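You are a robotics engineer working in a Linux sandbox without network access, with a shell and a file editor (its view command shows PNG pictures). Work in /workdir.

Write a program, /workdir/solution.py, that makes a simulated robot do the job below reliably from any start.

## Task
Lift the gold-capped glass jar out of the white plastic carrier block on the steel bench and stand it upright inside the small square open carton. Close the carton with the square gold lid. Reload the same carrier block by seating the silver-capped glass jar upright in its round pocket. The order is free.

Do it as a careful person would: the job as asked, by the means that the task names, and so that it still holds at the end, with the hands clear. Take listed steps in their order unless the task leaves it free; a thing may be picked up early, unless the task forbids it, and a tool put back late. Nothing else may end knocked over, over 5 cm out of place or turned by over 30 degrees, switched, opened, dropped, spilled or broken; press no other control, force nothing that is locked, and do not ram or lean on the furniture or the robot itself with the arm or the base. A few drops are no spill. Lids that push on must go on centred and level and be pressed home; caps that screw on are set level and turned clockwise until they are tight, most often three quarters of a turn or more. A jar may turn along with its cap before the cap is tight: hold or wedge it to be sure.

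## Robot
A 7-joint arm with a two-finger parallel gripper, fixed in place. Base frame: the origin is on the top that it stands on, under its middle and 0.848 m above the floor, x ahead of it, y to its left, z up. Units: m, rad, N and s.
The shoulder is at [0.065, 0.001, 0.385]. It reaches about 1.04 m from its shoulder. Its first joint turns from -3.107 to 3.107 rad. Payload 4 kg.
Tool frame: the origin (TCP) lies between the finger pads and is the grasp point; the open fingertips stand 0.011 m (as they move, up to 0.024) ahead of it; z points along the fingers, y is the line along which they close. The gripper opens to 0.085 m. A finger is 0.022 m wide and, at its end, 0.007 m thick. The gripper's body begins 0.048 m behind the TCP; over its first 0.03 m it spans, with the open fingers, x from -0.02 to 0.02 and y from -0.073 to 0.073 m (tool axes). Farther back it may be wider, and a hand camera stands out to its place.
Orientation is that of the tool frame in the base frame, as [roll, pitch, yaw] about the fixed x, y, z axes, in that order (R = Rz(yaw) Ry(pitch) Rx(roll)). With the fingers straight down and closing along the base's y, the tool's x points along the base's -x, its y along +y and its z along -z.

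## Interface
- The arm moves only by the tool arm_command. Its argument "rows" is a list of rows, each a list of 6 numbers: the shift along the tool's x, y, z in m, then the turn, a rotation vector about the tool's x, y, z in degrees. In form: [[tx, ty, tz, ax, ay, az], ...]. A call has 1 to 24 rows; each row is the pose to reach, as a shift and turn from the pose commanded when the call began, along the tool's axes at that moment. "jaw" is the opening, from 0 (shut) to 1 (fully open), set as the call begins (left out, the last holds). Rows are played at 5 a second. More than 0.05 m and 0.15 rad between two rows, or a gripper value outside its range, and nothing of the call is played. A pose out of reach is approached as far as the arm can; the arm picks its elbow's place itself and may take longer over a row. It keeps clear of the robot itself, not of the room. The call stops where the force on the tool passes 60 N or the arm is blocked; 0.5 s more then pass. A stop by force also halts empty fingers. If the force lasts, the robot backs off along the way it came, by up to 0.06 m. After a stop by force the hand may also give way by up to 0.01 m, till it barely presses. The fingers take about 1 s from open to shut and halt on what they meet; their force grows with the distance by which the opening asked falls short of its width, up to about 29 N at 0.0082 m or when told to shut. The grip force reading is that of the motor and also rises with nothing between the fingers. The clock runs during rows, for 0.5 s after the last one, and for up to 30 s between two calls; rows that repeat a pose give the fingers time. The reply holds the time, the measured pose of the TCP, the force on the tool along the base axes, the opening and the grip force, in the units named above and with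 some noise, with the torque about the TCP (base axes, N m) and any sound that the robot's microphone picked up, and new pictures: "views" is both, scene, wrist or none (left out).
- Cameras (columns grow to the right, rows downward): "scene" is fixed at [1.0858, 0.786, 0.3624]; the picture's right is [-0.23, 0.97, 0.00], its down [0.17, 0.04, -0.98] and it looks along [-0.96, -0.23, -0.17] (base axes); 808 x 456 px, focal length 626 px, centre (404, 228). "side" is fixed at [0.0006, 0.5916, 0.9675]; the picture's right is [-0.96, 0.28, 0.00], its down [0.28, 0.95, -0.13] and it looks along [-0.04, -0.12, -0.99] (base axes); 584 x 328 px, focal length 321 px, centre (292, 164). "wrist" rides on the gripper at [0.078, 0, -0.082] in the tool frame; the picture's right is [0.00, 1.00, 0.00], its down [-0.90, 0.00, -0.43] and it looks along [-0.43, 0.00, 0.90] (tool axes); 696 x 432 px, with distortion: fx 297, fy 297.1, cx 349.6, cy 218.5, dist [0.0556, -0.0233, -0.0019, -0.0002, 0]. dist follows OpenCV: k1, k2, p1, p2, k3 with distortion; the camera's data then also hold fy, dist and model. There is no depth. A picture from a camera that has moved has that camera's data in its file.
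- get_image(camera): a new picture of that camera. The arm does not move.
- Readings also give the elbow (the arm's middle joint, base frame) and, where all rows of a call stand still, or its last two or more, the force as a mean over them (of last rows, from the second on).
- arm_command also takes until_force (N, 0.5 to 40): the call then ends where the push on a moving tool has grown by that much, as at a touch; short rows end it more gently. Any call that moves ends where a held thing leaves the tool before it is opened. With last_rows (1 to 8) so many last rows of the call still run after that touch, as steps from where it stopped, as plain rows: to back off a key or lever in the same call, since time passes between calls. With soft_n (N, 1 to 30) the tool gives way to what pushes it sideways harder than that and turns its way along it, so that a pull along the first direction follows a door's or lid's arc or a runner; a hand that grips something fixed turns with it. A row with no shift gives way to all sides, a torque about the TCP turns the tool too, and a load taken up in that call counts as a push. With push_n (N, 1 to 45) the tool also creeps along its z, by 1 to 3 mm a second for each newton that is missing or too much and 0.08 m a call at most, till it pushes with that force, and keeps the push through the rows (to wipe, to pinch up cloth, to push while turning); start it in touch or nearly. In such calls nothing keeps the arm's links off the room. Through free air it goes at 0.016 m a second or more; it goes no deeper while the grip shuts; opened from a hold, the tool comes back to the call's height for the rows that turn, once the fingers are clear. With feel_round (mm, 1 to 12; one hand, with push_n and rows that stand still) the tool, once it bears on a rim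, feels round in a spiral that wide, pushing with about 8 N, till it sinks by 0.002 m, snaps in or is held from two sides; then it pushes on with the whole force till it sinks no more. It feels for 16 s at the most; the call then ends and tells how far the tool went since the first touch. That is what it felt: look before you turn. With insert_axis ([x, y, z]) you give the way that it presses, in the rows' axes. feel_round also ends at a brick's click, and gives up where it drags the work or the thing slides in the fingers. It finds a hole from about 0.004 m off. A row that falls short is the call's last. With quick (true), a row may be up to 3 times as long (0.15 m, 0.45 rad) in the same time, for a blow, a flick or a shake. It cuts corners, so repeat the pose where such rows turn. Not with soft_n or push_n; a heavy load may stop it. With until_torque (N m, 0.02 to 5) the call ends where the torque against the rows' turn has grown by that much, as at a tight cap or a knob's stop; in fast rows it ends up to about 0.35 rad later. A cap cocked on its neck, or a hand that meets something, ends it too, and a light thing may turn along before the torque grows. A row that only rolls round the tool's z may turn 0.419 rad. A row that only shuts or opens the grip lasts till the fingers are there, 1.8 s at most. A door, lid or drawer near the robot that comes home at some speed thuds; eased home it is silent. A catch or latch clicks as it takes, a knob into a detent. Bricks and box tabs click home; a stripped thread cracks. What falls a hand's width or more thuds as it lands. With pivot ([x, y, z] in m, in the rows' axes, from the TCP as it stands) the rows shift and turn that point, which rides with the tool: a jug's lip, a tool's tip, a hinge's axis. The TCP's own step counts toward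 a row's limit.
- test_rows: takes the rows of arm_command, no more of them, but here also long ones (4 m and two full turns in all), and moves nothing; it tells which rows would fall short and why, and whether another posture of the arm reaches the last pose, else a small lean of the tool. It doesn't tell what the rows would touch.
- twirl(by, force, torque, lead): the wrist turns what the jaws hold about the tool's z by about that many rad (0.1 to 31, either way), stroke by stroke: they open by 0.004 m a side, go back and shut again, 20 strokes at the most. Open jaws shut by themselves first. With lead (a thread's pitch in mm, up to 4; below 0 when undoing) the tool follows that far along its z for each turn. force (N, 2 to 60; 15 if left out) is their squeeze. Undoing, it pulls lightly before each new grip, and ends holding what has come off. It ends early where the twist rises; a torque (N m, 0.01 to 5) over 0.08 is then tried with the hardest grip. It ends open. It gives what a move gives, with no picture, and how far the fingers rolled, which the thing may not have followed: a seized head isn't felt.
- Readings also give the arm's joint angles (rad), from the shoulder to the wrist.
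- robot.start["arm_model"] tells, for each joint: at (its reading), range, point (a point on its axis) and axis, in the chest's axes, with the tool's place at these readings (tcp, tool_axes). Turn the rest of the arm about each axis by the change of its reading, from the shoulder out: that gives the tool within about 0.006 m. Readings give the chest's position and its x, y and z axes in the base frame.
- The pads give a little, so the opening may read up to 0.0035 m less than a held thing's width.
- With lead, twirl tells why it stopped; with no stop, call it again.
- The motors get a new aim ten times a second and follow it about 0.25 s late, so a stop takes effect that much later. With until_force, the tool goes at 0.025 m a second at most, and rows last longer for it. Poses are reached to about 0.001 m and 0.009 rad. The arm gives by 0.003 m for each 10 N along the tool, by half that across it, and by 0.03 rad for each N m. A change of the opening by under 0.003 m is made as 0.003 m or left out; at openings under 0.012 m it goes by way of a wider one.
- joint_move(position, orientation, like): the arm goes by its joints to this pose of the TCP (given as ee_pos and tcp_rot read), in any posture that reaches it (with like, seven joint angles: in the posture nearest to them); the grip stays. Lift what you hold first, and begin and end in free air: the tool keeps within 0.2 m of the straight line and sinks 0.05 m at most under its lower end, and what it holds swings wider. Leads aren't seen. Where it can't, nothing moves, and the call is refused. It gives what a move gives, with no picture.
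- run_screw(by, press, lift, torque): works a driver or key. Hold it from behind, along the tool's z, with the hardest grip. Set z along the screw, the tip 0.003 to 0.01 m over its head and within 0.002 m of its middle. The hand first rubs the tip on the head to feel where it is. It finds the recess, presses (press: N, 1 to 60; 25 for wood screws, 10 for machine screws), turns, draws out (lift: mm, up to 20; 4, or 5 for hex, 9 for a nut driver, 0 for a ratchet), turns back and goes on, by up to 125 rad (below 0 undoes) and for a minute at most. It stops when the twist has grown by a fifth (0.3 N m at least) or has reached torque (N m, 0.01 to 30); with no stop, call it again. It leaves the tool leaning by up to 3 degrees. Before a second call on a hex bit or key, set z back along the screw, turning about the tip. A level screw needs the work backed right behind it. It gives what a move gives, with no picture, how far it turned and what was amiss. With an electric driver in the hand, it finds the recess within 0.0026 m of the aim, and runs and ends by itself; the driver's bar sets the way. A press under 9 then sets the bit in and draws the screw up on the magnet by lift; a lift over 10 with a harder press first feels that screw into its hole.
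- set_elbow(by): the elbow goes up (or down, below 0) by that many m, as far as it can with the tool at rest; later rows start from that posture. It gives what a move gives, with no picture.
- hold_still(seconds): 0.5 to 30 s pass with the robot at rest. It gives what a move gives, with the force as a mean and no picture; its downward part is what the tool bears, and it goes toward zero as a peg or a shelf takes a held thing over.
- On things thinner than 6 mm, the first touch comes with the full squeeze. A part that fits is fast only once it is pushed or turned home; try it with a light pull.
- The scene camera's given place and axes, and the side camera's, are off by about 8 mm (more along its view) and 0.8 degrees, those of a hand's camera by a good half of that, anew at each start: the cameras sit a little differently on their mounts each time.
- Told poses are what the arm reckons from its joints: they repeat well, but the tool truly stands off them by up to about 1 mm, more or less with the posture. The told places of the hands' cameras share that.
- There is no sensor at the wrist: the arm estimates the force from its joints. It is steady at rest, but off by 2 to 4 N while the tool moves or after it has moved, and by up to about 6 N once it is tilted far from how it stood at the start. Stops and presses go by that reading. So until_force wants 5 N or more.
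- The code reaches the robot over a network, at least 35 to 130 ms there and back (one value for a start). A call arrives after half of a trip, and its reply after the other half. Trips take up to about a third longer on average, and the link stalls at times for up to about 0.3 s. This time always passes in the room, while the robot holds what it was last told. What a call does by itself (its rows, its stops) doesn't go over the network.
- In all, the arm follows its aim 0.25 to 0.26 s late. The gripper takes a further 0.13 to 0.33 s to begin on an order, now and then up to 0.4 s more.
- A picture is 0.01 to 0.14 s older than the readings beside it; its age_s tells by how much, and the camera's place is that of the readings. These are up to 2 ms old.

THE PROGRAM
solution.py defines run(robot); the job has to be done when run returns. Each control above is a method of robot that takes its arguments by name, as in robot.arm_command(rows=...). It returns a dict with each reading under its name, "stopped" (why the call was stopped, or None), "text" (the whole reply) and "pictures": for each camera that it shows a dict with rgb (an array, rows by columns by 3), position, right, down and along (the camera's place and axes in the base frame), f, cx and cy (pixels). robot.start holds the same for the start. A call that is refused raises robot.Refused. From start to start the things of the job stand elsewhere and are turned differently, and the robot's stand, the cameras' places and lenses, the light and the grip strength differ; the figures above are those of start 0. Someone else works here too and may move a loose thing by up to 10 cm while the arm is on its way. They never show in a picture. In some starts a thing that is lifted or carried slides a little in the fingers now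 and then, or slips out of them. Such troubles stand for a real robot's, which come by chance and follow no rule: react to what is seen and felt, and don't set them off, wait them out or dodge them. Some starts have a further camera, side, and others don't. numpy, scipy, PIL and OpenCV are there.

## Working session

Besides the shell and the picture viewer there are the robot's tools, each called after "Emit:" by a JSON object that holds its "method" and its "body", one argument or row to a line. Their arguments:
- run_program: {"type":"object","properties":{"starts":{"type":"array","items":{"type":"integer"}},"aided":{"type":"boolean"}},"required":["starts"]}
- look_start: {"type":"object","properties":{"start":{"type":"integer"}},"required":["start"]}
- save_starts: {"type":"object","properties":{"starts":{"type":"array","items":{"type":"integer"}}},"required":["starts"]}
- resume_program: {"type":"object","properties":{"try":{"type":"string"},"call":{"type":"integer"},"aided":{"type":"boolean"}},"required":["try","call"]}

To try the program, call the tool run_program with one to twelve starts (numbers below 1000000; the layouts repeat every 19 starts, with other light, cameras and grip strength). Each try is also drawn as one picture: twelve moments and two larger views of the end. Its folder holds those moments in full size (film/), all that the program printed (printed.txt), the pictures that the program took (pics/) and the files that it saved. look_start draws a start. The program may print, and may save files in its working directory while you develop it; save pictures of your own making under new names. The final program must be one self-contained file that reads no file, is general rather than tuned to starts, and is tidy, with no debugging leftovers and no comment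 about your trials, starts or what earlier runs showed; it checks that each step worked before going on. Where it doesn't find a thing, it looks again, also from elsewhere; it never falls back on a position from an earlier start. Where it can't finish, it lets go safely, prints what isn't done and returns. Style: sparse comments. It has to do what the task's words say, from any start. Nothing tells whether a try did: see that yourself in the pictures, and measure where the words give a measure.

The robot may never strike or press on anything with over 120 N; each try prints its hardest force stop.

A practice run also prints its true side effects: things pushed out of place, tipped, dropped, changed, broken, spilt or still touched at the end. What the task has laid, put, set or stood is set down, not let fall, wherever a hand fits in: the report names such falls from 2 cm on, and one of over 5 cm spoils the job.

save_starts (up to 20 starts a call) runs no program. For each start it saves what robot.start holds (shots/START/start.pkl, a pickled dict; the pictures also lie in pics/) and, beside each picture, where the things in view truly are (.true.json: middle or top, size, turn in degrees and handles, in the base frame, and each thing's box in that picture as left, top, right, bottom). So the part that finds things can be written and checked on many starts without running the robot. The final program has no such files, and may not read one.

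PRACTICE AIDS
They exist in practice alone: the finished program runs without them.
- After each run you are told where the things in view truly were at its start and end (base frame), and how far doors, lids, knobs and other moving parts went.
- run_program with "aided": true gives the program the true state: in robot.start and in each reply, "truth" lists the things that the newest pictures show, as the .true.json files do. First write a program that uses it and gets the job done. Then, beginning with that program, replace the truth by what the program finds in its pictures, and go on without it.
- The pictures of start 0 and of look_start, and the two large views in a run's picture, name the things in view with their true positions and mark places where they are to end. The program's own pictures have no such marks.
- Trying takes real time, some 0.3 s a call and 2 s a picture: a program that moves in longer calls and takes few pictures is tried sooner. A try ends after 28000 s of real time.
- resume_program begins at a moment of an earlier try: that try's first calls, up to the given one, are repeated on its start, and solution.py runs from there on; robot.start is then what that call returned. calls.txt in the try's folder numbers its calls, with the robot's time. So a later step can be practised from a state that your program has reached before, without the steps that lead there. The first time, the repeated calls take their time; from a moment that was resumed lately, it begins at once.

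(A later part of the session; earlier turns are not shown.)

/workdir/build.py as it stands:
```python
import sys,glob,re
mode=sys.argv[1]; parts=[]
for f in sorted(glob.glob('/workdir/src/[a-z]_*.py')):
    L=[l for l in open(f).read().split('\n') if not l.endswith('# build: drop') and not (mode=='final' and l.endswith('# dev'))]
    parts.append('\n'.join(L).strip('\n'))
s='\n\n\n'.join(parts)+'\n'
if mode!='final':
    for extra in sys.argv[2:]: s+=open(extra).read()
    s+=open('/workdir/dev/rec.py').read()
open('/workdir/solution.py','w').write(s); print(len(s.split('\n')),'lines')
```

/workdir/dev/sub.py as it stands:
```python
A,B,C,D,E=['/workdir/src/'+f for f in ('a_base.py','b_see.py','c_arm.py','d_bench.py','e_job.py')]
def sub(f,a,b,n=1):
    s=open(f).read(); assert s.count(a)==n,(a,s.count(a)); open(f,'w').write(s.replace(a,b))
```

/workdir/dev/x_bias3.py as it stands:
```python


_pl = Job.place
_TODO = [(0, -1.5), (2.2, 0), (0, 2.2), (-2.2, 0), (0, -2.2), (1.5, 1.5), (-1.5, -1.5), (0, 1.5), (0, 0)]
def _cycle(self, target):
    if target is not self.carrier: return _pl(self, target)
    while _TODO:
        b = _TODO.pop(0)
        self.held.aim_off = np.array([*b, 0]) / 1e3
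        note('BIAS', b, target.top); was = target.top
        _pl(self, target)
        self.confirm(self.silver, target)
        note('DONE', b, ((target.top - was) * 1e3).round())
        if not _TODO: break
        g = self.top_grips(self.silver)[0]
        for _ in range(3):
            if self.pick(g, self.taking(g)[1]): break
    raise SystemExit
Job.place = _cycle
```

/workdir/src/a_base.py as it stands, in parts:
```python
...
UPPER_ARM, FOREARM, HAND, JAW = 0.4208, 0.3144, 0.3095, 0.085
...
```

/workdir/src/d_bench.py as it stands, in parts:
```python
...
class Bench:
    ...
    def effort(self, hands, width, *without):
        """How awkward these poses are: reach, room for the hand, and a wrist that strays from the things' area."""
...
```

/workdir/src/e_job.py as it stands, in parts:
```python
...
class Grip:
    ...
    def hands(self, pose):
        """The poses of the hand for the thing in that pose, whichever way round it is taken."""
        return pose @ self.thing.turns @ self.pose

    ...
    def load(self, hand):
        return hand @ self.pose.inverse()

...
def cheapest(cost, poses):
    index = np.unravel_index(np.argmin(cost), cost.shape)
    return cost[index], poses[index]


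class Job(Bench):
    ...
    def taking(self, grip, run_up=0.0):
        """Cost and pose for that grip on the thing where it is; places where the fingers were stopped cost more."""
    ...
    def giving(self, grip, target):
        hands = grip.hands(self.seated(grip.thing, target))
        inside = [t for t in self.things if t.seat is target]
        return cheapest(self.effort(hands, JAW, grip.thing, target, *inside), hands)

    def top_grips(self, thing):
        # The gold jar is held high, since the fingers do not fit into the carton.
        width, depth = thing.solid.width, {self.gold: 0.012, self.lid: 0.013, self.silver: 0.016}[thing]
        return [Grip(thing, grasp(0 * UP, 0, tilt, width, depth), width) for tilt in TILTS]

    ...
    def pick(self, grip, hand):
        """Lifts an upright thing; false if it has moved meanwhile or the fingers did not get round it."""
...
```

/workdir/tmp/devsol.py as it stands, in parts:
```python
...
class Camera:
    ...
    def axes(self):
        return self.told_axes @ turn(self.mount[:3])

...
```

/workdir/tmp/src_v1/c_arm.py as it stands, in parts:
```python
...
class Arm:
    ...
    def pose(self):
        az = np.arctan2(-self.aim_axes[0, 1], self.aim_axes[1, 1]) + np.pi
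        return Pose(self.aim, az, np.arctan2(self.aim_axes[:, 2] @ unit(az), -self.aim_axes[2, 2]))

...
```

Emit:
{"method": "run_program", "body": {
  "starts": [423,407,5004],
  "aided": true
}}

```text
start 423: the program ran to its end; ended at 1185 s after 683 calls; force stops 0; side effects: none; picture: runs/060_start423/film.png
truly, at the start (base frame, m): gold-capped cream jar middle [0.025, 0.5, 0.083], turned -90.0 degrees; gift box top [-0.018, 0.762, 0.003], turned 155.0 degrees; carton lid middle [0.209, 0.721, 0.008], turned -112.0 degrees; jar carton middle [-0.018, 0.762, 0.027], turned 155.0 degrees; silver-capped cream jar middle [0.21, 0.54, 0.021], turned -90.0 degrees; puck top [0.025, 0.5, 0.062], turned -90.0 degrees; jar cap middle [0.025, 0.5, 0.1], turned -90.0 degrees; jar puck middle [0.025, 0.5, 0.044], turned -90.0 degrees
truly, at the end (base frame, m): gift box top [-0.017, 0.763, 0.003], turned 155.0 degrees; carton lid middle [-0.017, 0.763, 0.05], turned -115.0 degrees; jar carton middle [-0.017, 0.763, 0.027], turned 155.0 degrees; puck top [0.023, 0.5, 0.062], turned -90.0 degrees; jar cap middle [-0.017, 0.763, 0.042], turned -85.0 degrees; jar cap middle [0.023, 0.5, 0.1], turned 83.0 degrees; jar puck middle [0.023, 0.5, 0.044], turned -90.0 degrees
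truly, parts that move: press lever turns from 0 (shut) to 90 (open) degrees: -0 at the start, -0 to -0 on the way, -0 at the end; press ram slides from 0 (shut) to 56 (open) mm: -0 at the start, -0 to -0 on the way, -0 at the end; check scale tare button slides from 0 (shut) to 2 (open) mm: -0 at the start, -0 to -0 on the way, -0 at the end; outfeed start button slides from 0 (shut) to 3 (open) mm: -0 at the start, -0 to -0 on the way, -0 at the end; capper button slides from 0 (shut) to 3 (open) mm: -0 at the start, -0 to -0 on the way, -0 at the end; outfeed stop button slides from 0 (shut) to 3 (open) mm: -0 at the start, -0 to -0 on the way, -0 at the end; counter reset button slides from 0 (shut) to 3 (open) mm: -0 at the start, -0 to -0 on the way, -0 at the end; gripper lift switch turns from 0 (shut) to 90 (open) degrees: 0 at the start, 0 to 0 on the way, 0 at the end

start 407: the program ran to its end; ended at 654 s after 430 calls; force stops 0; side effects: none; picture: runs/060_start407/film.png
truly, at the start (base frame, m): gold-capped cream jar middle [0.025, 0.55, 0.083], turned -90.0 degrees; gift box top [0.04, 0.872, 0.003], turned 63.0 degrees; carton lid middle [0.19, 0.883, 0.008], turned 22.0 degrees; jar carton middle [0.04, 0.872, 0.027], turned 63.0 degrees; silver-capped cream jar middle [0.21, 0.59, 0.021], turned -90.0 degrees; puck top [0.025, 0.55, 0.062], turned -90.0 degrees; jar cap middle [0.025, 0.55, 0.1], turned -90.0 degrees; check scale tare button middle [0.179, 0.34, 0.019], slid to -0.0 (shut 0.0, open 0.002); jar cap middle [0.21, 0.59, 0.038], turned -90.0 degrees; jar puck middle [0.025, 0.55, 0.044], turned -90.0 degrees; outfeed start button middle [0.205, 0.23, 0.068], slid to -0.0 (shut 0.0, open 0.003);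 check scale middle [0.265, 0.395, 0.009], turned -90.0 degrees; press ram middle [0.46, 0.41, 0.185], slid to -0.0 (shut 0.0, open 0.056); capper button middle [0.29, 0.235, 0.068], slid to -0.0 (shut 0.0, open 0.003); outfeed stop button middle [0.205, 0.17, 0.068], slid to -0.0 (shut 0.0, open 0.003); counter reset button middle [0.29, 0.175, 0.068], slid to -0.0 (shut 0.0, open 0.003)
truly, at the end (base frame, m): gift box top [0.041, 0.874, 0.003], turned 63.0 degrees; carton lid middle [0.19, 0.883, 0.008], turned 22.0 degrees; jar carton middle [0.041, 0.874, 0.027], turned 63.0 degrees; silver-capped cream jar middle [0.021, 0.529, 0.083], turned -47.0 degrees; puck top [0.021, 0.529, 0.062], turned -91.0 degrees; jar cap middle [0.021, 0.529, 0.1], turned -47.0 degrees; jar puck middle [0.021, 0.529, 0.044], turned -91.0 degrees; check scale tare button middle [0.179, 0.34, 0.019], slid to -0.0 (shut 0.0, open 0.002); check scale middle [0.265, 0.395, 0.009], turned -90.0 degrees; outfeed start button middle [0.205, 0.23, 0.068], slid to -0.0 (shut 0.0, open 0.003); packing drawer middle [0.052, 0.57, -0.11], slid to 0.0 (shut 0.0, open 0.34); outfeed stop button middle [0.205, 0.17, 0.068], slid to -0.0 (shut 0.0, open 0.003); capper button middle [0.29, 0.235, 0.068], slid to -0.0 (shut 0.0, open 0.003); counter reset button middle [0.29, 0.175, 0.068], slid to -0.0 (shut 0.0, open 0.003); inner plug middle [0.364, 0.593, 0.007], turned -90.0 degrees; gripper lift switch middle [0.205, 0.095, 0.072], turned to 0.0 degrees (shut 0.0, open 90.0)
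truly, parts that move: check scale tare button slides from 0 (shut) to 2 (open) mm: -0 at the start, -0 to -0 on the way, -0 at the end; outfeed start button slides from 0 (shut) to 3 (open) mm: -0 at the start, -0 to -0 on the way, -0 at the end; press ram slides from 0 (shut) to 56 (open) mm: -0 at the start, -0 to -0 on the way, -0 at the end; capper button slides from 0 (shut) to 3 (open) mm: -0 at the start, -0 to -0 on the way, -0 at the end; outfeed stop button slides from 0 (shut) to 3 (open) mm: -0 at the start, -0 to -0 on the way, -0 at the end; counter reset button slides from 0 (shut) to 3 (open) mm: -0 at the start, -0 to -0 on the way, -0 at the end; packing drawer slides from 0 (shut) to 340 (open) mm: 0 at the start, 0 to 0 on the way, 0 at the end; seals drawer slides from 0 (shut) to 340 (open) mm: 0 at the start, 0 to 0 on the way, 0 at the end

start 5004: the program ran to its end; ended at 520 s after 349 calls; force stops 0; side effects: none; picture: runs/060_start5004/film.png
truly, at the start (base frame, m): gold-capped cream jar middle [0.025, 0.45, 0.083], turned -90.0 degrees; gift box top [0.041, 0.582, 0.003], turned -74.0 degrees; carton lid middle [0.147, 0.715, 0.008], turned 57.0 degrees; jar carton middle [0.041, 0.582, 0.027], turned -74.0 degrees; silver-capped cream jar middle [0.21, 0.49, 0.021], turned -90.0 degrees; puck top [0.025, 0.45, 0.062], turned -90.0 degrees; jar cap middle [0.025, 0.45, 0.1], turned -90.0 degrees; jar puck middle [0.025, 0.45, 0.044], turned -90.0 degrees
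truly, at the end (base frame, m): gift box top [0.041, 0.582, 0.003], turned -74.0 degrees; carton lid middle [0.04, 0.583, 0.05], turned 107.0 degrees; jar carton middle [0.041, 0.582, 0.027], turned -74.0 degrees; silver-capped cream jar middle [0.024, 0.452, 0.083], turned -73.0 degrees; puck top [0.023, 0.452, 0.062], turned -90.0 degrees; jar cap middle [0.024, 0.452, 0.1], turned -73.0 degrees; jar cap middle [0.04, 0.581, 0.042], turned -84.0 degrees; jar puck middle [0.023, 0.452, 0.044], turned -90.0 degrees; packing drawer middle [0.052, 0.47, -0.11], slid to 0.0 (shut 0.0, open 0.34); inner plug middle [0.364, 0.557, 0.007], turned -90.0 degrees; inner plug middle [0.364, 0.622, 0.007], turned -90.0 degrees; inner plug middle [0.364, 0.493, 0.007], turned -90.0 degrees; inner plug middle [0.364, 0.686, 0.007], turned -90.0 degrees; closure tray middle [0.4, 0.59, 0.006], turned -90.0 degrees; check scale tare button middle [0.179, 0.24, 0.019], slid to -0.0 (shut 0.0, open 0.002); check scale middle [0.265, 0.295, 0.009], turned -90.0 degrees
truly, parts that move: packing drawer slides from 0 (shut) to 340 (open) mm: 0 at the start, 0 to 0 on the way, 0 at the end; check scale tare button slides from 0 (shut) to 2 (open) mm: -0 at the start, -0 to -0 on the way, -0 at the end; outfeed start button slides from 0 (shut) to 3 (open) mm: -0 at the start, -0 to -0 on the way, -0 at the end; capper button slides from 0 (shut) to 3 (open) mm: -0 at the start, -0 to -0 on the way, -0 at the end; outfeed stop button slides from 0 (shut) to 3 (open) mm: -0 at the start, -0 to -0 on the way, -0 at the end; counter reset button slides from 0 (shut) to 3 (open) mm: -0 at the start, -0 to -0 on the way, -0 at the end; seals drawer slides from 0 (shut) to 340 (open) mm: 0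 at the start, 0 to 0 on the way, 0 at the end
```

```bash
cd /workdir && for s in 423 407 5004; do echo == $s; grep -E "DONE|SETBACK|^ *[0-9]+ in " runs/060_start$s/log.txt | sed 's/  */ /g' | cut -c1-90; done
```

```text
== 423
 81 in [0. 0.] [-0.0198 0.7626] [0. 0.] [ 0.3 -1. 13.5]
114 in [ 0. -1.5] [0.0237 0.5006] [0. 0.] [ 0.3 -1.4 0. ]
121 DONE (0, -1.5) [-0. 0. 0.]
135 SETBACK it slipped out of the fingers
334 SETBACK it slipped out of the fingers
557 in [-2.2 0. ] [0.0234 0.5007] [ 0. -0.] [-1.3 -0.7 -0. ]
564 DONE (-2.2, 0) [-0. -1. 0.]
577 SETBACK it slipped out of the fingers
661 in [0. 0.] [-0.0186 0.762 ] [0. 0.] [ 0.8 0.3 -0.4]
== 407
 83 in [0. 0.] [0.0383 0.8723] [ 0. -1.] [ 0.1 -0.8 14.2]
117 in [ 0. -1.5] [0.0268 0.55 ] [-0. 8.] [0.1 3.1 8.2]
124 in [ 0.5 -0.5] [0.0256 0.5484] [-0. 7.] [0.6 0.1 9.8]
131 in [0.8 0.5] [0.0248 0.5437] [0. 8.] [1.2 0.1 9. ]
138 in [0.9 1.5] [0.0244 0.5397] [0. 7.] [0.9 2.2 9.4]
149 in [0.9 1.5] [0.0229 0.5355] [-0. 1.] [1.9 2.9 3.7]
157 DONE (0, -1.5) [ -3. -19. 0.]
178 in [2.2 0. ] [0.0243 0.5339] [-0. -0.] [ 1.9 -0.8 0. ]
186 DONE (2.2, 0) [ 1. 0. -0.]
207 in [0. 2.2] [0.0256 0.5338] [0. 0.] [-0. 1.1 0.3]
215 DONE (0, 2.2) [0. 1. 0.]
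238 in [-2.2 0. ] [0.0253 0.5343] [-0. -0.] [-1.3 -1. 10.8]
244 in [-1.5 -0.2] [0.0236 0.5347] [ 1. -3.] [-1.9 0.4 13.1]
250 in [-0.8 -0.7] [0.0219 0.5343] [-0. 3.] [-1.2 -2. 11.8]
256 in [-0.2 0.3] [0.0203 0.5308] [-0. 2.] [ 0.1 -0.6 11.2]
262 in [-0.2 1.3] [0.0201 0.5293] [-0. -0.] [ 0.7 0. 10.8]
274 in [-0.3 0.3] [0.0205 0.5287] [-2. 14.] [-0.6 2.5 13.3]
280 in [-0.7 1.3] [0.0204 0.5271] [-0. 0.] [-1. 1.3 0.1]
285 DONE (-2.2, 0) [-6. -6. 0.]
306 in [ 0. -2.2] [0.0195 0.5285] [ 0. -2.] [-0. -2.3 0.7]
314 DONE (0, -2.2) [-0. -0. 0.]
335 in [1.5 1.5] [0.0196 0.5289] [0. 0.] [0.7 0.2 0.1]
343 DONE (1.5, 1.5) [1. 1. 0.]
364 in [-1.5 -1.5] [0.0204 0.5297] [-0. -0.] [-0.5 -1.3 0. ]
372 DONE (-1.5, -1.5) [-0. -0. 0.]
393 in [0. 1.5] [0.02 0.5295] [0. 0.] [-0. 0.6 0.5]
401 DONE (0, 1.5) [0. 0. 0.]
422 in [0. 0.] [0.0201 0.5295] [-0. 0.] [ 0.2 -0.8 -0.2]
430 DONE (0, 0) [0. 0. 0.]
== 5004
 77 in [0. 0.] [0.0401 0.5835] [0. 0.] [-0. -0.3 17.2]
110 in [ 0. -1.5] [0.0247 0.4522] [-0. 0.] [ 0.4 -1.9 0. ]
117 DONE (0, -1.5) [ 0. -0. 0.]
138 in [2.2 0. ] [0.0249 0.4521] [0. 0.] [ 1.1 -0.9 0. ]
145 DONE (2.2, 0) [1. 0. 0.]
166 in [0. 2.2] [0.0252 0.4521] [-0. 0.] [ 0.1 1. -0.1]
173 DONE (0, 2.2) [-0. 2. 0.]
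194 in [-2.2 0. ] [0.025 0.4536] [-0. -0.] [-1.6 -0.7 -0. ]
201 DONE (-2.2, 0) [-2. 0. 0.]
222 in [ 0. -2.2] [0.0231 0.4546] [-0. -0.] [ 0.1 -2.1 -0. ]
229 DONE (0, -2.2) [-0. -0. 0.]
242 SETBACK it slipped out of the fingers
326 in [0. 0.] [0.0402 0.5836] [-0. 1.] [-0. -0.1 0.7]
```

```bash
cd /workdir && cat > dev/tr.py <<'EOF'
import pickle, numpy as np, sys
np.set_printoptions(precision=4,suppress=True,linewidth=200)
s,c=pickle.load(open(f'/workdir/runs/{sys.argv[1]}/calls.pkl','rb'))
for i in range(int(sys.argv[2])-1,int(sys.argv[3])):
    n,k,o=c[i]
    t={x['name']:x for x in o.get('truth',[])}
    p=t.get('jar puck',{}); j=t.get('silver-capped cream jar',{})
    caps=[x['centre'] for x in o.get('truth',[]) if x['name']=='jar cap' and x['centre'][2]>0.095]
    if 'ee_pos' in o: print(i+1,len(k.get('rows',[])),k.get('until_force',''),'S' if o.get('stopped') else ' ',o['ee_pos'],np.round(np.degrees(o['tcp_rot']),1),o['force'],p.get('centre',[0])[:2],j.get('centre'),j.get('tilt'),caps[:1])
EOF
python3 dev/tr.py 060_start407 108 150; grep held runs/060_start407/log.txt | awk '$1>=100 && $1<=150' | cut -c1-100
```

```text
108 2    [0.0261, 0.4928, 0.1755] [-179.8    0.1   90. ] [-0.7, -3.5, 0.4] [0.027, 0.55] [0.027, 0.492, 0.143] 0 [[0.027, 0.492, 0.16]]
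109 2    [0.026, 0.4929, 0.1756] [-179.8    0.1   90. ] [-0.6, -3.6, 0.5] [0.027, 0.55] [0.027, 0.492, 0.143] 0 [[0.027, 0.492, 0.161]]
110 7    [0.0268, 0.5497, 0.1538] [-179.9    0.2   90.5] [-0.3, -1.3, -1.4] [0.027, 0.55] [0.027, 0.549, 0.121] 0 [[0.027, 0.549, 0.139]]
111 2    [0.0268, 0.5496, 0.1539] [-179.8    0.2   90.5] [-0.1, -1.4, -1.6] [0.027, 0.55] [0.027, 0.549, 0.121] 0 [[0.027, 0.549, 0.139]]
112 2    [0.0258, 0.5475, 0.1462] [-179.8    0.2   90.5] [0.3, -0.3, -0.1] [0.027, 0.55] [0.026, 0.547, 0.113] 0 [[0.026, 0.547, 0.131]]
113 2    [0.0258, 0.5475, 0.1464] [-179.8    0.2   90.5] [0.3, -0.3, -0.1] [0.027, 0.55] [0.026, 0.547, 0.114] 0 [[0.026, 0.547, 0.131]]
114 8 9 S [0.027, 0.5521, 0.1226] [-179.8   -0.5   90.6] [0.7, 1.1, -1.8] [0.027, 0.548] [0.027, 0.549, 0.091] 8 [[0.028, 0.552, 0.108]]
115 2    [0.0271, 0.5521, 0.123] [-179.8   -0.4   90.6] [1.0, 0.4, -1.2] [0.027, 0.548] [0.027, 0.549, 0.091] 8 [[0.028, 0.552, 0.108]]
116 3 9 S [0.027, 0.5522, 0.1219] [-179.8   -0.6   90.6] [-0.1, 1.5, -2.3] [0.027, 0.548] [0.027, 0.549, 0.09] 8 [[0.028, 0.552, 0.107]]
117 2    [0.0267, 0.5522, 0.1231] [-179.9    0.    90.6] [-0.1, 0.6, -1.2] [0.027, 0.548] [0.027, 0.549, 0.091] 9 [[0.027, 0.551, 0.108]]
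118 6    [0.0256, 0.545, 0.1279] [-179.9   -7.4   90. ] [-1.0, 1.2, -0.2] [0.027, 0.547] [0.026, 0.546, 0.096] 2 [[0.026, 0.546, 0.113]]
119 2    [0.0257, 0.5451, 0.1277] [-179.9   -7.3   90. ] [-1.1, 0.7, -0.5] [0.027, 0.547] [0.026, 0.546, 0.095] 2 [[0.027, 0.546, 0.113]]
120 4 9 S [0.0264, 0.5463, 0.1243] [-179.9   -8.2   90. ] [0.4, 0.8, -0.3] [0.027, 0.545] [0.027, 0.546, 0.093] 7 [[0.027, 0.548, 0.11]]
121 2    [0.0263, 0.5463, 0.1243] [-180.    -8.2   90.1] [1.6, 1.4, 0.0] [0.027, 0.545] [0.027, 0.546, 0.093] 7 [[0.027, 0.548, 0.11]]
122 3 9 S [0.0259, 0.5464, 0.1231] [-180.    -8.2   90. ] [0.9, 0.7, 0.8] [0.026, 0.544] [0.026, 0.545, 0.091] 9 [[0.027, 0.548, 0.109]]
123 2    [0.026, 0.5453, 0.1233] [-179.9   -8.2   90. ] [1.0, 1.4, 1.5] [0.026, 0.543] [0.026, 0.544, 0.092] 9 [[0.027, 0.547, 0.109]]
124 2    [0.026, 0.5453, 0.1233] [-179.9   -8.2   90. ] [0.9, 1.8, 1.5] [0.026, 0.543] [0.026, 0.544, 0.092] 9 [[0.027, 0.547, 0.109]]
125 6    [0.0258, 0.539, 0.1272] [-179.7  -15.1   90. ] [0.2, 0.6, -0.2] [0.026, 0.542] [0.026, 0.541, 0.096] 3 [[0.027, 0.542, 0.113]]
126 2    [0.0258, 0.539, 0.1272] [-179.7  -15.1   90. ] [0.5, 0.7, -0.2] [0.026, 0.542] [0.026, 0.541, 0.096] 3 [[0.027, 0.542, 0.113]]
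127 4 9 S [0.0255, 0.54, 0.1229] [179.9 -15.   89.9] [-0.1, -1.5, -0.4] [0.026, 0.54] [0.026, 0.541, 0.092] 7 [[0.026, 0.543, 0.109]]
128 2    [0.0255, 0.5397, 0.1231] [179.9 -15.3  89.8] [-0.5, 0.2, -0.5] [0.026, 0.54] [0.026, 0.541, 0.092] 6 [[0.026, 0.542, 0.109]]
129 3 9 S [0.0255, 0.5405, 0.122] [-179.9  -15.4   89.8] [-0.1, 0.2, 0.4] [0.026, 0.539] [0.026, 0.54, 0.091] 9 [[0.027, 0.543, 0.109]]
130 2    [0.0255, 0.5401, 0.1222] [-179.9  -15.5   89.8] [-0.1, 0.8, 0.9] [0.026, 0.539] [0.026, 0.54, 0.091] 9 [[0.027, 0.543, 0.109]]
131 2    [0.0255, 0.5401, 0.1223] [-179.9  -15.5   89.8] [0.1, 0.7, 1.1] [0.026, 0.539] [0.026, 0.54, 0.091] 9 [[0.027, 0.543, 0.109]]
132 6    [0.0247, 0.5346, 0.1262] [-179.9  -23.2   89.5] [-1.0, -1.3, -0.9] [0.026, 0.539] [0.026, 0.539, 0.096] 2 [[0.026, 0.539, 0.113]]
133 2    [0.0248, 0.5346, 0.1261] [-179.9  -23.2   89.4] [-0.7, -1.2, -1.0] [0.026, 0.539] [0.026, 0.539, 0.096] 2 [[0.026, 0.539, 0.113]]
134 4 9 S [0.0248, 0.536, 0.1225] [180.  -23.3  89.5] [0.3, -0.6, 0.1] [0.026, 0.539] [0.026, 0.539, 0.093] 6 [[0.026, 0.541, 0.11]]
135 2    [0.0248, 0.5359, 0.1225] [180.  -23.3  89.5] [0.4, -0.3, 0.1] [0.026, 0.539] [0.026, 0.539, 0.093] 6 [[0.026, 0.541, 0.11]]
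136 3 9 S [0.025, 0.5367, 0.1206] [-179.7  -23.6   89.4] [-0.8, 0.8, -0.5] [0.025, 0.537] [0.025, 0.538, 0.091] 11 [[0.026, 0.541, 0.109]]
137 2    [0.025, 0.5365, 0.1207] [-179.7  -23.8   89.4] [-0.7, 2.4, -1.1] [0.025, 0.537] [0.025, 0.538, 0.092] 11 [[0.026, 0.541, 0.109]]
138 2    [0.0249, 0.5365, 0.1208] [-179.7  -23.8   89.4] [-0.6, 2.4, -0.8] [0.025, 0.537] [0.025, 0.538, 0.092] 11 [[0.026, 0.541, 0.109]]
139 4    [0.0248, 0.5354, 0.154] [-179.7  -23.6   89.4] [-1.9, -0.1, -2.8] [0.025, 0.536] [0.025, 0.537, 0.125] 11 [[0.026, 0.54, 0.142]]
140 10    [0.0224, 0.4333, 0.1716] [179.9 -30.9  89.2] [-1.3, -0.4, -0.5] [0.025, 0.536] [0.023, 0.438, 0.142] 4 [[0.024, 0.439, 0.16]]
141 2    [0.0224, 0.4335, 0.1716] [179.9 -30.9  89.2] [-1.2, -0.4, -0.5] [0.025, 0.536] [0.023, 0.438, 0.142] 4 [[0.024, 0.439, 0.16]]
142 10    [0.0224, 0.53, 0.1495] [179.9 -30.9  89.2] [-3.4, -3.4, -1.0] [0.025, 0.536] [0.023, 0.535, 0.12] 4 [[0.024, 0.536, 0.138]]
143 2    [0.0224, 0.5298, 0.1495] [179.9 -30.9  89.2] [-3.4, -3.2, -1.0] [0.025, 0.536] [0.023, 0.535, 0.121] 4 [[0.024, 0.536, 0.138]]
144 2    [0.023, 0.5311, 0.1416] [-179.7  -31.2   89.5] [-0.2, -2.4, -1.2] [0.025, 0.536] [0.024, 0.536, 0.113] 4 [[0.025, 0.537, 0.13]]
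145 2    [0.0231, 0.5311, 0.1417] [-179.7  -31.2   89.5] [-0.2, -2.5, -1.2] [0.025, 0.536] [0.024, 0.536, 0.113] 4 [[0.025, 0.537, 0.13]]
146 8 9 S [0.0247, 0.532, 0.119] [-179.8  -31.4   89.4] [-0.7, -3.8, -0.2] [0.025, 0.532] [0.025, 0.535, 0.091] 11 [[0.026, 0.538, 0.108]]
147 2    [0.0247, 0.5321, 0.1191] [-179.8  -31.3   89.4] [-0.9, -4.5, -0.6] [0.025, 0.532] [0.025, 0.535, 0.091] 11 [[0.026, 0.538, 0.108]]
148 3 9   [0.0244, 0.5328, 0.1144] [179.7 -31.6  89.6] [1.9, -4.7, 7.0] [0.025, 0.533] [0.025, 0.535, 0.086] 11 [[0.026, 0.538, 0.104]]
149 2    [0.0244, 0.5328, 0.1144] [179.7 -31.6  89.5] [1.8, -4.6, 7.0] [0.025, 0.533] [0.025, 0.535, 0.086] 11 [[0.026, 0.538, 0.104]]
150 1    [0.0243, 0.5328, 0.1144] [179.6 -31.7  89.5] [-0.3, -3.0, 0.4] [0.025, 0.533] [0.025, 0.533, 0.083] 0 [[0.025, 0.533, 0.1]]
103 held silver-capped jar 0.89 [-0.0911  0.0297 -0.1459] -0.6
109 held silver-capped jar 0.91 [-0.5591  0.1216 -0.3956] -0.8
111 held silver-capped jar 0.91 [-0.3827  0.0704 -0.0306] -0.5
117 held silver-capped jar 0.93 [ 0.8565 -0.1221  0.0577] -8.3
124 held silver-capped jar 0.93 [1.7669 0.0189 1.3091] -7.1
131 held silver-capped jar 0.98 [ 0.1865  0.2599 -0.2691] -8.1
138 held silver-capped jar 1.02 [ 1.4156 -0.0655  1.2947] -7.7
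141 held silver-capped jar 1.02 [ 0.0279  0.2031 -0.1613] 0.2
143 held silver-capped jar 1.0 [-0.0041  0.0683  0.0198] 1.2
149 held silver-capped jar 0.95 [ 0.1895 -0.1251  0.0259] -1.7
```

```bash
cd /workdir/dev && python3 - <<'EOF'
from sub import *
sub(E, '''        return cheapest(self.effort(hands, JAW, grip.thing, target, *inside), hands)
''','''        # With the pads over the collar's gaps, a jar that catches on the low rim there cannot tip in the fingers.
        tipping = 3 * (target is self.carrier) * np.abs(hands.ahead @ target.pose.axes[:, 1])
        return cheapest(self.effort(hands, JAW, grip.thing, target, *inside) + tipping, hands)
''')
EOF
python3 - <<'EOF'
s=open('/workdir/dev/x_bias3.py').read()
s=s.replace("        g = self.top_grips(self.silver)[0]\n        for _ in range(3):\n            if self.pick(g, self.taking(g)[1]): break\n","        g = self.top_grips(self.silver)[0]\n        for _ in range(3):\n            if self.pick(g, self.giving(g, target)[1]): break\n")
s=s.replace("        _pl(self, target)\n        self.confirm","        self.held.aim_off0 = 0\n        _pl(self, target)\n        self.confirm")
open('/workdir/dev/x_bias3.py','w').write(s.replace("        self.held.aim_off0 = 0\n",""))
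EOF
cd .. && python3 build.py dev dev/x_bias3.py; for f in runs/05[0-2]*/log.txt runs/04[6-9]*/log.txt; do echo -n "$(echo $f | cut -c6-18): $(grep -cE '^ *[0-9]+ in ' $f) "; done
```

```text
1695 lines
050_start5004: 3 050_start5006: 3 046_start410/: 3 046_start411/: 3 046_start412/: 3 046_start413/: 3 046_start414/: 3 046_start415/: 3 046_start416/: 3 047_start417/: 3 047_start418/: 3 047_start419/: 3 047_start420/: 3 047_start421/: 3 047_start422/: 3 048_start423/: 3 048_start424/: 3 048_start425/: 3 048_start426/: 3 048_start427/: 3 048_start428/: 3 
```

Emit:
{"method": "run_program", "body": {
  "starts": [407,418,419],
  "aided": true
}}

```text
start 407: the program ran to its end; ended at 792 s after 510 calls; force stops 0; side effects: none; picture: runs/061_start407/film.png
truly, at the start (base frame, m): gold-capped cream jar middle [0.025, 0.55, 0.083], turned -90.0 degrees; gift box top [0.04, 0.872, 0.003], turned 63.0 degrees; carton lid middle [0.19, 0.883, 0.008], turned 22.0 degrees; jar carton middle [0.04, 0.872, 0.027], turned 63.0 degrees; silver-capped cream jar middle [0.21, 0.59, 0.021], turned -90.0 degrees; puck top [0.025, 0.55, 0.062], turned -90.0 degrees; jar cap middle [0.025, 0.55, 0.1], turned -90.0 degrees; check scale tare button middle [0.179, 0.34, 0.019], slid to -0.0 (shut 0.0, open 0.002); jar cap middle [0.21, 0.59, 0.038], turned -90.0 degrees; jar puck middle [0.025, 0.55, 0.044], turned -90.0 degrees; outfeed start button middle [0.205, 0.23, 0.068], slid to -0.0 (shut 0.0, open 0.003); check scale middle [0.265, 0.395, 0.009], turned -90.0 degrees; press ram middle [0.46, 0.41, 0.185], slid to -0.0 (shut 0.0, open 0.056); capper button middle [0.29, 0.235, 0.068], slid to -0.0 (shut 0.0, open 0.003); outfeed stop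 button middle [0.205, 0.17, 0.068], slid to -0.0 (shut 0.0, open 0.003); counter reset button middle [0.29, 0.175, 0.068], slid to -0.0 (shut 0.0, open 0.003)
truly, at the end (base frame, m): gift box top [0.039, 0.874, 0.003], turned 63.0 degrees; carton lid middle [0.19, 0.883, 0.008], turned 22.0 degrees; jar carton middle [0.039, 0.874, 0.027], turned 63.0 degrees; silver-capped cream jar middle [0.039, 0.542, 0.083], turned 4.0 degrees; puck top [0.039, 0.542, 0.062], turned -93.0 degrees; jar cap middle [0.039, 0.542, 0.1], turned 4.0 degrees; jar puck middle [0.039, 0.542, 0.044], turned -93.0 degrees; check scale tare button middle [0.179, 0.34, 0.019], slid to -0.0 (shut 0.0, open 0.002); check scale middle [0.265, 0.395, 0.009], turned -90.0 degrees; outfeed start button middle [0.205, 0.23, 0.068], slid to -0.0 (shut 0.0, open 0.003); packing drawer middle [0.052, 0.57, -0.11], slid to 0.0 (shut 0.0, open 0.34); outfeed stop button middle [0.205, 0.17, 0.068], slid to -0.0 (shut 0.0, open 0.003); capper button middle [0.29, 0.235, 0.068], slid to -0.0 (shut 0.0, open 0.003); inner plug middle [0.364, 0.593, 0.007], turned -90.0 degrees; counter reset button middle [0.29, 0.175, 0.068], slid to -0.0 (shut 0.0, open 0.003); press ram middle [0.46, 0.41, 0.185], slid to -0.0 (shut 0.0, open 0.056)
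truly, parts that move: check scale tare button slides from 0 (shut) to 2 (open) mm: -0 at the start, -0 to -0 on the way, -0 at the end; outfeed start button slides from 0 (shut) to 3 (open) mm: -0 at the start, -0 to -0 on the way, -0 at the end; press ram slides from 0 (shut) to 56 (open) mm: -0 at the start, -0 to -0 on the way, -0 at the end; capper button slides from 0 (shut) to 3 (open) mm: -0 at the start, -0 to -0 on the way, -0 at the end; outfeed stop button slides from 0 (shut) to 3 (open) mm: -0 at the start, -0 to -0 on the way, -0 at the end; counter reset button slides from 0 (shut) to 3 (open) mm: -0 at the start, -0 to -0 on the way, -0 at the end; packing drawer slides from 0 (shut) to 340 (open) mm: 0 at the start, 0 to 0 on the way, 0 at the end; seals drawer slides from 0 (shut) to 340 (open) mm: 0 at the start, 0 to 0 on the way, 0 at the end

start 418: the program ran to its end; ended at 643 s after 417 calls; force stops 0; side effects: none; picture: runs/061_start418/film.png
truly, at the start (base frame, m): gold-capped cream jar middle [0.025, 0.5, 0.083], turned -90.0 degrees; gift box top [0.016, 0.744, 0.003], turned -5.0 degrees; carton lid middle [0.164, 0.729, 0.008], turned -97.0 degrees; jar carton middle [0.016, 0.744, 0.027], turned -5.0 degrees; silver-capped cream jar middle [0.21, 0.54, 0.021], turned -90.0 degrees; puck top [0.025, 0.5, 0.062], turned -90.0 degrees; press lever middle [0.455, 0.322, 0.302], turned to -0.0 degrees (shut 0.0, open 90.0); press ram middle [0.46, 0.36, 0.185], slid to -0.0 (shut 0.0, open 0.056); check scale middle [0.265, 0.345, 0.009], turned -90.0 degrees; capper button middle [0.29, 0.185, 0.068], slid to -0.0 (shut 0.0, open 0.003); jar cap middle [0.435, 0.543, 0.015], turned -90.0 degrees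; inner plug middle [0.364, 0.543, 0.007], turned -90.0 degrees; jar cap middle [0.21, 0.54, 0.038], turned -90.0 degrees; sponge middle [0.55, 0.5, 0.016]; outfeed start button middle [0.205, 0.18, 0.068], slid to -0.0 (shut 0.0, open 0.003); check scale tare button middle [0.179, 0.29, 0.019], slid to -0.0 (shut 0.0, open 0.002)
truly, at the end (base frame, m): gift box top [0.016, 0.744, 0.003], turned -5.0 degrees; carton lid middle [0.164, 0.729, 0.008], turned -97.0 degrees; jar carton middle [0.016, 0.744, 0.027], turned -5.0 degrees; silver-capped cream jar middle [0.028, 0.496, 0.083], turned 21.0 degrees; puck top [0.028, 0.496, 0.062], turned -90.0 degrees; jar cap middle [0.028, 0.496, 0.1], turned 21.0 degrees; jar puck middle [0.028, 0.496, 0.044], turned -90.0 degrees; check scale tare button middle [0.179, 0.29, 0.019], slid to -0.0 (shut 0.0, open 0.002); check scale middle [0.265, 0.345, 0.009], turned -90.0 degrees; outfeed start button middle [0.205, 0.18, 0.068], slid to -0.0 (shut 0.0, open 0.003); jar cap middle [0.016, 0.742, 0.042], turned -85.0 degrees; outfeed stop button middle [0.205, 0.12, 0.068], slid to -0.0 (shut 0.0, open 0.003); capper button middle [0.29, 0.185, 0.068], slid to -0.0 (shut 0.0, open 0.003); inner plug middle [0.364, 0.543, 0.007], turned -90.0 degrees; counter reset button middle [0.29, 0.125, 0.068], slid to -0.0 (shut 0.0, open 0.003); press ram middle [0.46, 0.36, 0.185], slid to -0.0 (shut 0.0, open 0.056)
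truly, parts that move: press lever turns from 0 (shut) to 90 (open) degrees: -0 at the start, -0 to -0 on the way, -0 at the end; press ram slides from 0 (shut) to 56 (open) mm: -0 at the start, -0 to -0 on the way, -0 at the end; capper button slides from 0 (shut) to 3 (open) mm: -0 at the start, -0 to -0 on the way, -0 at the end; outfeed start button slides from 0 (shut) to 3 (open) mm: -0 at the start, -0 to -0 on the way, -0 at the end; check scale tare button slides from 0 (shut) to 2 (open) mm: -0 at the start, -0 to -0 on the way, -0 at the end; outfeed stop button slides from 0 (shut) to 3 (open) mm: -0 at the start, -0 to -0 on the way, -0 at the end; counter reset button slides from 0 (shut) to 3 (open) mm: -0 at the start, -0 to -0 on the way, -0 at the end; gripper lift switch turns from 0 (shut) to 90 (open) degrees: 0 at the start, 0 to 0 on the way, 0 at the end

start 419: the program ran to its end; ended at 672 s after 413 calls; force stops 0; side effects: none; picture: runs/061_start419/film.png
truly, at the start (base frame, m): gold-capped cream jar middle [0.025, 0.5, 0.083], turned -90.0 degrees; gift box top [0.04, 0.854, 0.003], turned -143.0 degrees; carton lid middle [0.14, 0.664, 0.008], turned -15.0 degrees; jar carton middle [0.04, 0.854, 0.027], turned -143.0 degrees; silver-capped cream jar middle [0.21, 0.54, 0.021], turned -90.0 degrees; puck top [0.025, 0.5, 0.062], turned -90.0 degrees; jar cap middle [0.025, 0.5, 0.1], turned -90.0 degrees; jar puck middle [0.025, 0.5, 0.044], turned -90.0 degrees; jar cap middle [0.21, 0.54, 0.038], turned -90.0 degrees
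truly, at the end (base frame, m): gift box top [0.042, 0.856, 0.003], turned -144.0 degrees; carton lid middle [0.073, 0.649, 0.008], turned -14.0 degrees; jar carton middle [0.042, 0.856, 0.027], turned -144.0 degrees; silver-capped cream jar middle [0.026, 0.498, 0.083], turned 22.0 degrees; puck top [0.026, 0.499, 0.062], turned -90.0 degrees; jar cap middle [0.026, 0.498, 0.1], turned 22.0 degrees; jar puck middle [0.026, 0.499, 0.044], turned -90.0 degrees; check scale tare button middle [0.179, 0.29, 0.019], slid to -0.0 (shut 0.0, open 0.002); check scale middle [0.265, 0.345, 0.009], turned -90.0 degrees; outfeed start button middle [0.205, 0.18, 0.068], slid to -0.0 (shut 0.0, open 0.003); packing drawer middle [0.052, 0.52, -0.11], slid to 0.0 (shut 0.0, open 0.34); outfeed stop button middle [0.205, 0.12, 0.068], slid to -0.0 (shut 0.0, open 0.003); capper button middle [0.29, 0.185, 0.068], slid to -0.0 (shut 0.0, open 0.003); inner plug middle [0.364, 0.543, 0.007], turned -90.0 degrees; counter reset button middle [0.29, 0.125, 0.068], slid to -0.0 (shut 0.0, open 0.003); inner plug middle [0.364, 0.607, 0.007], turned -90.0 degrees
truly, parts that move: press ram slides from 0 (shut) to 56 (open) mm: -0 at the start, -0 to -0 on the way, -0 at the end; packing drawer slides from 0 (shut) to 340 (open) mm: 0 at the start, 0 to 0 on the way, 0 at the end; check scale tare button slides from 0 (shut) to 2 (open) mm: -0 at the start, -0 to -0 on the way, -0 at the end; seals drawer slides from 0 (shut) to 340 (open) mm: 0 at the start, 0 to 0 on the way, 0 at the end; outfeed start button slides from 0 (shut) to 3 (open) mm: -0 at the start, -0 to -0 on the way, -0 at the end; capper button slides from 0 (shut) to 3 (open) mm: -0 at the start, -0 to -0 on the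 way, -0 at the end; outfeed stop button slides from 0 (shut) to 3 (open) mm: -0 at the start, -0 to -0 on the way, -0 at the end; counter reset button slides from 0 (shut) to 3 (open) mm: -0 at the start, -0 to -0 on the way, -0 at the end
```

```bash
cd /workdir && for s in 407 418 419; do echo == $s; grep -E "DONE|SETBACK|^ *[0-9]+ in |plan sil" runs/061_start$s/log.txt | sed 's/  */ /g' | cut -c1-90; done
```

```text
== 407
 83 in [0. 0.] [0.0384 0.8721] [0. 0.] [ 0.4 -0.8 13. ]
 91 plan silver-capped jar 0.0 1.14 [ 0. 0. -1.]
121 in [ 0. -1.5] [0.0254 0.5502] [-7. -0.] [ 0.1 -1. 8.6]
125 in [-1. -1.] [0.0259 0.549 ] [-0. 0.] [ 0.4 -2.4 -1. ]
136 DONE (0, -1.5) [-1. -7. 0.]
163 in [2.2 0. ] [0.0255 0.5463] [-4. -0.] [2.1 0.7 9.5]
169 in [ 1.2 -0.4] [0.0278 0.5472] [-2. -0.] [ 0.7 -0.4 11. ]
175 in [ 0.2 -0.1] [0.0302 0.5464] [-2. 0.] [ 0.8 -0.1 10.1]
182 in [-0.8 0.2] [0.0323 0.5458] [-2. 0.] [-0.9 0.4 9.5]
186 in [-1.8 0.5] [0.0339 0.5451] [ 0. -0.] [0.1 1.1 2. ]
197 DONE (2.2, 0) [10. -2. 0.]
223 in [0. 2.2] [0.0355 0.5446] [-0. 0.] [1.5 2.6 0.1]
234 DONE (0, 2.2) [1. 3. 0.]
258 in [-2.2 0. ] [0.0363 0.5473] [-0. 0.] [-0. -0.2 0.1]
269 DONE (-2.2, 0) [-1. 0. 0.]
295 in [ 0. -2.2] [0.0361 0.5469] [ 0. -0.] [ 0.7 -1.3 10.4]
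301 in [ 0.5 -1.7] [0.035 0.5455] [-2. -0.] [ 0.4 -1.3 10.3]
307 in [-0.2 -1. ] [0.0356 0.5438] [-5. 0.] [-0.6 -1.3 10.8]
314 in [-1.2 -0.5] [0.0358 0.5427] [ 2. -0.] [ 0.9 -0.8 11.5]
320 in [-1.2 -1.5] [0.0363 0.5418] [-1. -0.] [-1.8 -1. 11.6]
331 in [-1.4 -1. ] [0.0372 0.5406] [-0. -0.] [-1.2 -0.7 11.8]
337 in [-1.5 -2. ] [0.0371 0.5399] [-2. 0.] [-0.1 -1.7 10.5]
343 in [-2.5 -1.1] [0.0386 0.5377] [ 0. -1.] [-1.6 -1.4 1.7]
354 DONE (0, -2.2) [ 2. -11. -0.]
378 in [1.5 1.5] [0.0381 0.5368] [0. 0.] [1.6 1.4 0.1]
389 DONE (1.5, 1.5) [1. 2. 0.]
413 in [-1.5 -1.5] [0.0387 0.5378] [0. 0.] [-0. -1. -0.]
424 DONE (-1.5, -1.5) [-0. -1. 0.]
451 in [0. 1.5] [0.0384 0.5375] [0. 0.] [ 0.9 1.2 10.6]
458 in [-0. 0.5] [0.0378 0.5383] [0. 0.] [ 1.3 0.6 10.7]
464 in [0. 2.] [0.0377 0.5386] [ 0. -0.] [0.6 3. 0.3]
475 DONE (0, 1.5) [-1. 5. 0.]
499 in [0. 0.] [0.038 0.5421] [-0. -0.] [ 1.5 -0.1 -0.5]
510 DONE (0, 0) [-1. 0. 0.]
== 418
 84 in [0. 0.] [0.0161 0.7445] [-0. 0.] [-0.1 -1.6 15.1]
 94 plan silver-capped jar 0.0 1.12 [ 0. 0. -1.]
121 in [ 0. -1.5] [0.0261 0.4978] [-0. -0.] [ 1.1 -0.2 -0.3]
132 DONE (0, -1.5) [ 1. -2. 0.]
158 in [2.2 0. ] [0.0263 0.4979] [2. 0.] [2.6 0.3 2.3]
169 DONE (2.2, 0) [5. 0. 0.]
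193 in [0. 2.2] [0.0308 0.4984] [-0. -0.] [1.2 1.9 0.1]
204 DONE (0, 2.2) [ 0. 2. -0.]
228 in [-2.2 0. ] [0.0309 0.4998] [-0. 0.] [-1. -0.1 0. ]
239 DONE (-2.2, 0) [-2. -1. 0.]
263 in [ 0. -2.2] [0.029 0.4991] [ 0. -0.] [ 0.9 -1.5 -0. ]
274 DONE (0, -2.2) [ 0. -2. 0.]
298 in [1.5 1.5] [0.0289 0.497 ] [-0. 0.] [1.9 1.4 0. ]
309 DONE (1.5, 1.5) [1. 0. 0.]
335 in [-1.5 -1.5] [0.0291 0.4977] [-0. -0.] [-0.6 -1.6 0.3]
346 DONE (-1.5, -1.5) [-2. -3. 0.]
371 in [0. 1.5] [0.0276 0.4956] [-0. 0.] [0.9 0.5 0.3]
382 DONE (0, 1.5) [ 0. -0. 0.]
406 in [0. 0.] [0.0278 0.4962] [-0. 0.] [1.1 0.3 0.2]
417 DONE (0, 0) [-0. 0. -0.]
== 419
 89 in [0. 0.] [0.0389 0.8518] [0. 1.] [ 0.1 -0.7 13.8]
 98 plan silver-capped jar 0.0 1.13 [ 0. 0. -1.]
126 in [ 0. -1.5] [0.0241 0.4981] [ 0. -0.] [0.4 0. 0.3]
136 DONE (0, -1.5) [-1. -1. 0.]
161 in [2.2 0. ] [0.0242 0.4966] [ 0. -0.] [ 1.6 -0.3 10.9]
165 in [ 2.7 -0.2] [0.0231 0.4969] [-0. 0.] [5. 0.5 0.1]
175 DONE (2.2, 0) [ 3. -0. -0.]
199 in [0. 2.2] [0.0273 0.4979] [-0. 0.] [ 0.9 1.4 -0.1]
209 DONE (0, 2.2) [0. 1. 0.]
233 in [-2.2 0. ] [0.027 0.499] [-0. 0.] [-0.9 0.2 0.1]
243 DONE (-2.2, 0) [-2. 1. 0.]
267 in [ 0. -2.2] [0.0251 0.4989] [-0. -0.] [ 1.1 -1.2 0.1]
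277 DONE (0, -2.2) [-0. -1. 0.]
301 in [1.5 1.5] [0.0247 0.4982] [0. 0.] [1.9 1.1 0.1]
311 DONE (1.5, 1.5) [1. 0. 0.]
335 in [-1.5 -1.5] [0.0256 0.4976] [-0. -0.] [-0. -0.3 0.2]
345 DONE (-1.5, -1.5) [-1. -1. 0.]
369 in [0. 1.5] [0.025 0.4968] [-0. 0.] [0.8 1.4 0.1]
379 DONE (0, 1.5) [0. 0. 0.]
403 in [0. 0.] [0.0248 0.4966] [ 0. -0.] [ 0.8 0.6 -0. ]
413 DONE (0, 0) [-0. -0. 0.]
```

```bash
cd /workdir/dev && python3 - <<'EOF'
from sub import *
sub(E, '''        # With the pads over the collar's gaps, a jar that catches on the low rim there cannot tip in the fingers.
        tipping = 3 * (target is self.carrier) * np.abs(hands.ahead @ target.pose.axes[:, 1])
        return cheapest(self.effort(hands, JAW, grip.thing, target, *inside) + tipping, hands)
''','''        return cheapest(self.effort(hands, JAW, grip.thing, target, *inside), hands)
''')
EOF
cd /workdir; python3 - <<'EOF'
import pickle, glob, numpy as np
M=np.array([-0.053,0.19]); out=[]; ref=[]
for f in sorted(glob.glob('runs/04[4-9]*/calls.pkl')+glob.glob('runs/05[0-9]*/calls.pkl')):
    try: s,c=pickle.load(open(f,'rb'))
    except Exception as e: continue
    best=9; seen=set(); nref=0
    for n,k,o in c:
        if 'refused' in o: nref+=1
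        if 'elbow' not in o: continue
        e=np.array(o['elbow']); sh=np.array([0.06,0,0.385])
        d=np.linalg.norm(np.linspace(sh,e,9)[:,:2]-M,axis=1).min()
        if 'near the robot' in (o.get('stopped') or ''): seen.add((round(d,3),tuple(e.round(2)),tuple(np.round(o['joint angles'][:3],1))))
        elif n=='arm_command' or n=='joint_move': best=min(best,d)
    print(f[5:-10],round(best,3),nref,[(a,[float(x) for x in b]) for a,b,_ in list(seen)[:2]])
EOF
```

```text
044_start209 0.073 3 []
044_start240 0.091 0 []
044_start407 0.109 9 []
045_start401 0.101 0 []
045_start405 0.045 11 []
045_start408 0.109 0 []
046_start410 0.108 1 []
046_start411 0.096 1 []
046_start412 0.111 3 []
046_start413 0.041 0 []
046_start414 0.074 0 []
046_start415 0.101 0 []
046_start416 0.108 1 []
047_start417 0.221 0 []
047_start418 0.109 0 []
047_start419 0.094 0 []
047_start420 0.08 3 []
047_start421 0.108 0 []
047_start422 0.213 0 []
048_start423 0.095 4 []
048_start424 0.098 0 []
048_start425 0.103 0 []
048_start426 0.108 0 []
048_start427 0.111 3 []
048_start428 0.104 4 []
050_start5004 0.11 0 [(np.float64(0.103), [0.05, 0.2, 0.75])]
050_start5006 0.108 4 []
054_start407 0.108 0 []
054_start418 0.108 8 []
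054_start423 0.094 6 []
054_start5004 0.11 0 [(np.float64(0.142), [0.09, 0.19, 0.76]), (np.float64(0.126), [0.07, 0.17, 0.77])]
055_start423 0.094 4 []
056_start423 0.094 4 []
057_start407 0.085 0 []
057_start418 0.109 7 []
057_start423 0.05 5 []
057_start5004 0.098 1 [(np.float64(0.123), [0.07, 0.17, 0.77]), (np.float64(0.124), [0.07, 0.17, 0.77])]
058_start407 0.101 1 []
058_start423 0.028 3 []
058_start5004 0.1 2 [(np.float64(0.123), [0.07, 0.2, 0.75]), (np.float64(0.122), [0.07, 0.19, 0.76])]
059_start407 0.084 2 []
059_start423 0.089 4 []
```

```bash
cd /workdir && python3 - <<'EOF'
import pickle, cv2, numpy as np
ims=[]
for r in ('057_start5004','057_start423'):
    s,c=pickle.load(open(f'runs/{r}/calls.pkl','rb'))
    p=s['pictures']
    a=cv2.resize(p['scene']['rgb'],(808,456)); b=cv2.resize(p['side']['rgb'],(812,456))
    ims.append(np.hstack([a,b]))
    print(r,[ (k,np.round(v['position'],3),np.round(v['along'],2),np.round(v['down'],2)) for k,v in p.items() if k!='wrist'])
cv2.imwrite('tmp/s.png',np.vstack(ims)[...,::-1])
EOF
```

```text
057_start5004 [('scene', array([0.721, 0.85 , 0.358]), array([-0.87, -0.42, -0.25]), array([ 0.23,  0.11, -0.97])), ('side', array([-0.012,  0.441,  0.973]), array([ 0.12,  0.01, -0.99]), array([-0.99, -0.09, -0.12]))]
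057_start423 [('scene', array([1.468, 0.399, 0.71 ]), array([-0.93,  0.08, -0.36]), array([ 0.36, -0.03, -0.93])), ('side', array([0.029, 0.62 , 0.979]), array([-0.04, -0.15, -0.99]), array([ 0.27,  0.95, -0.15]))]
```

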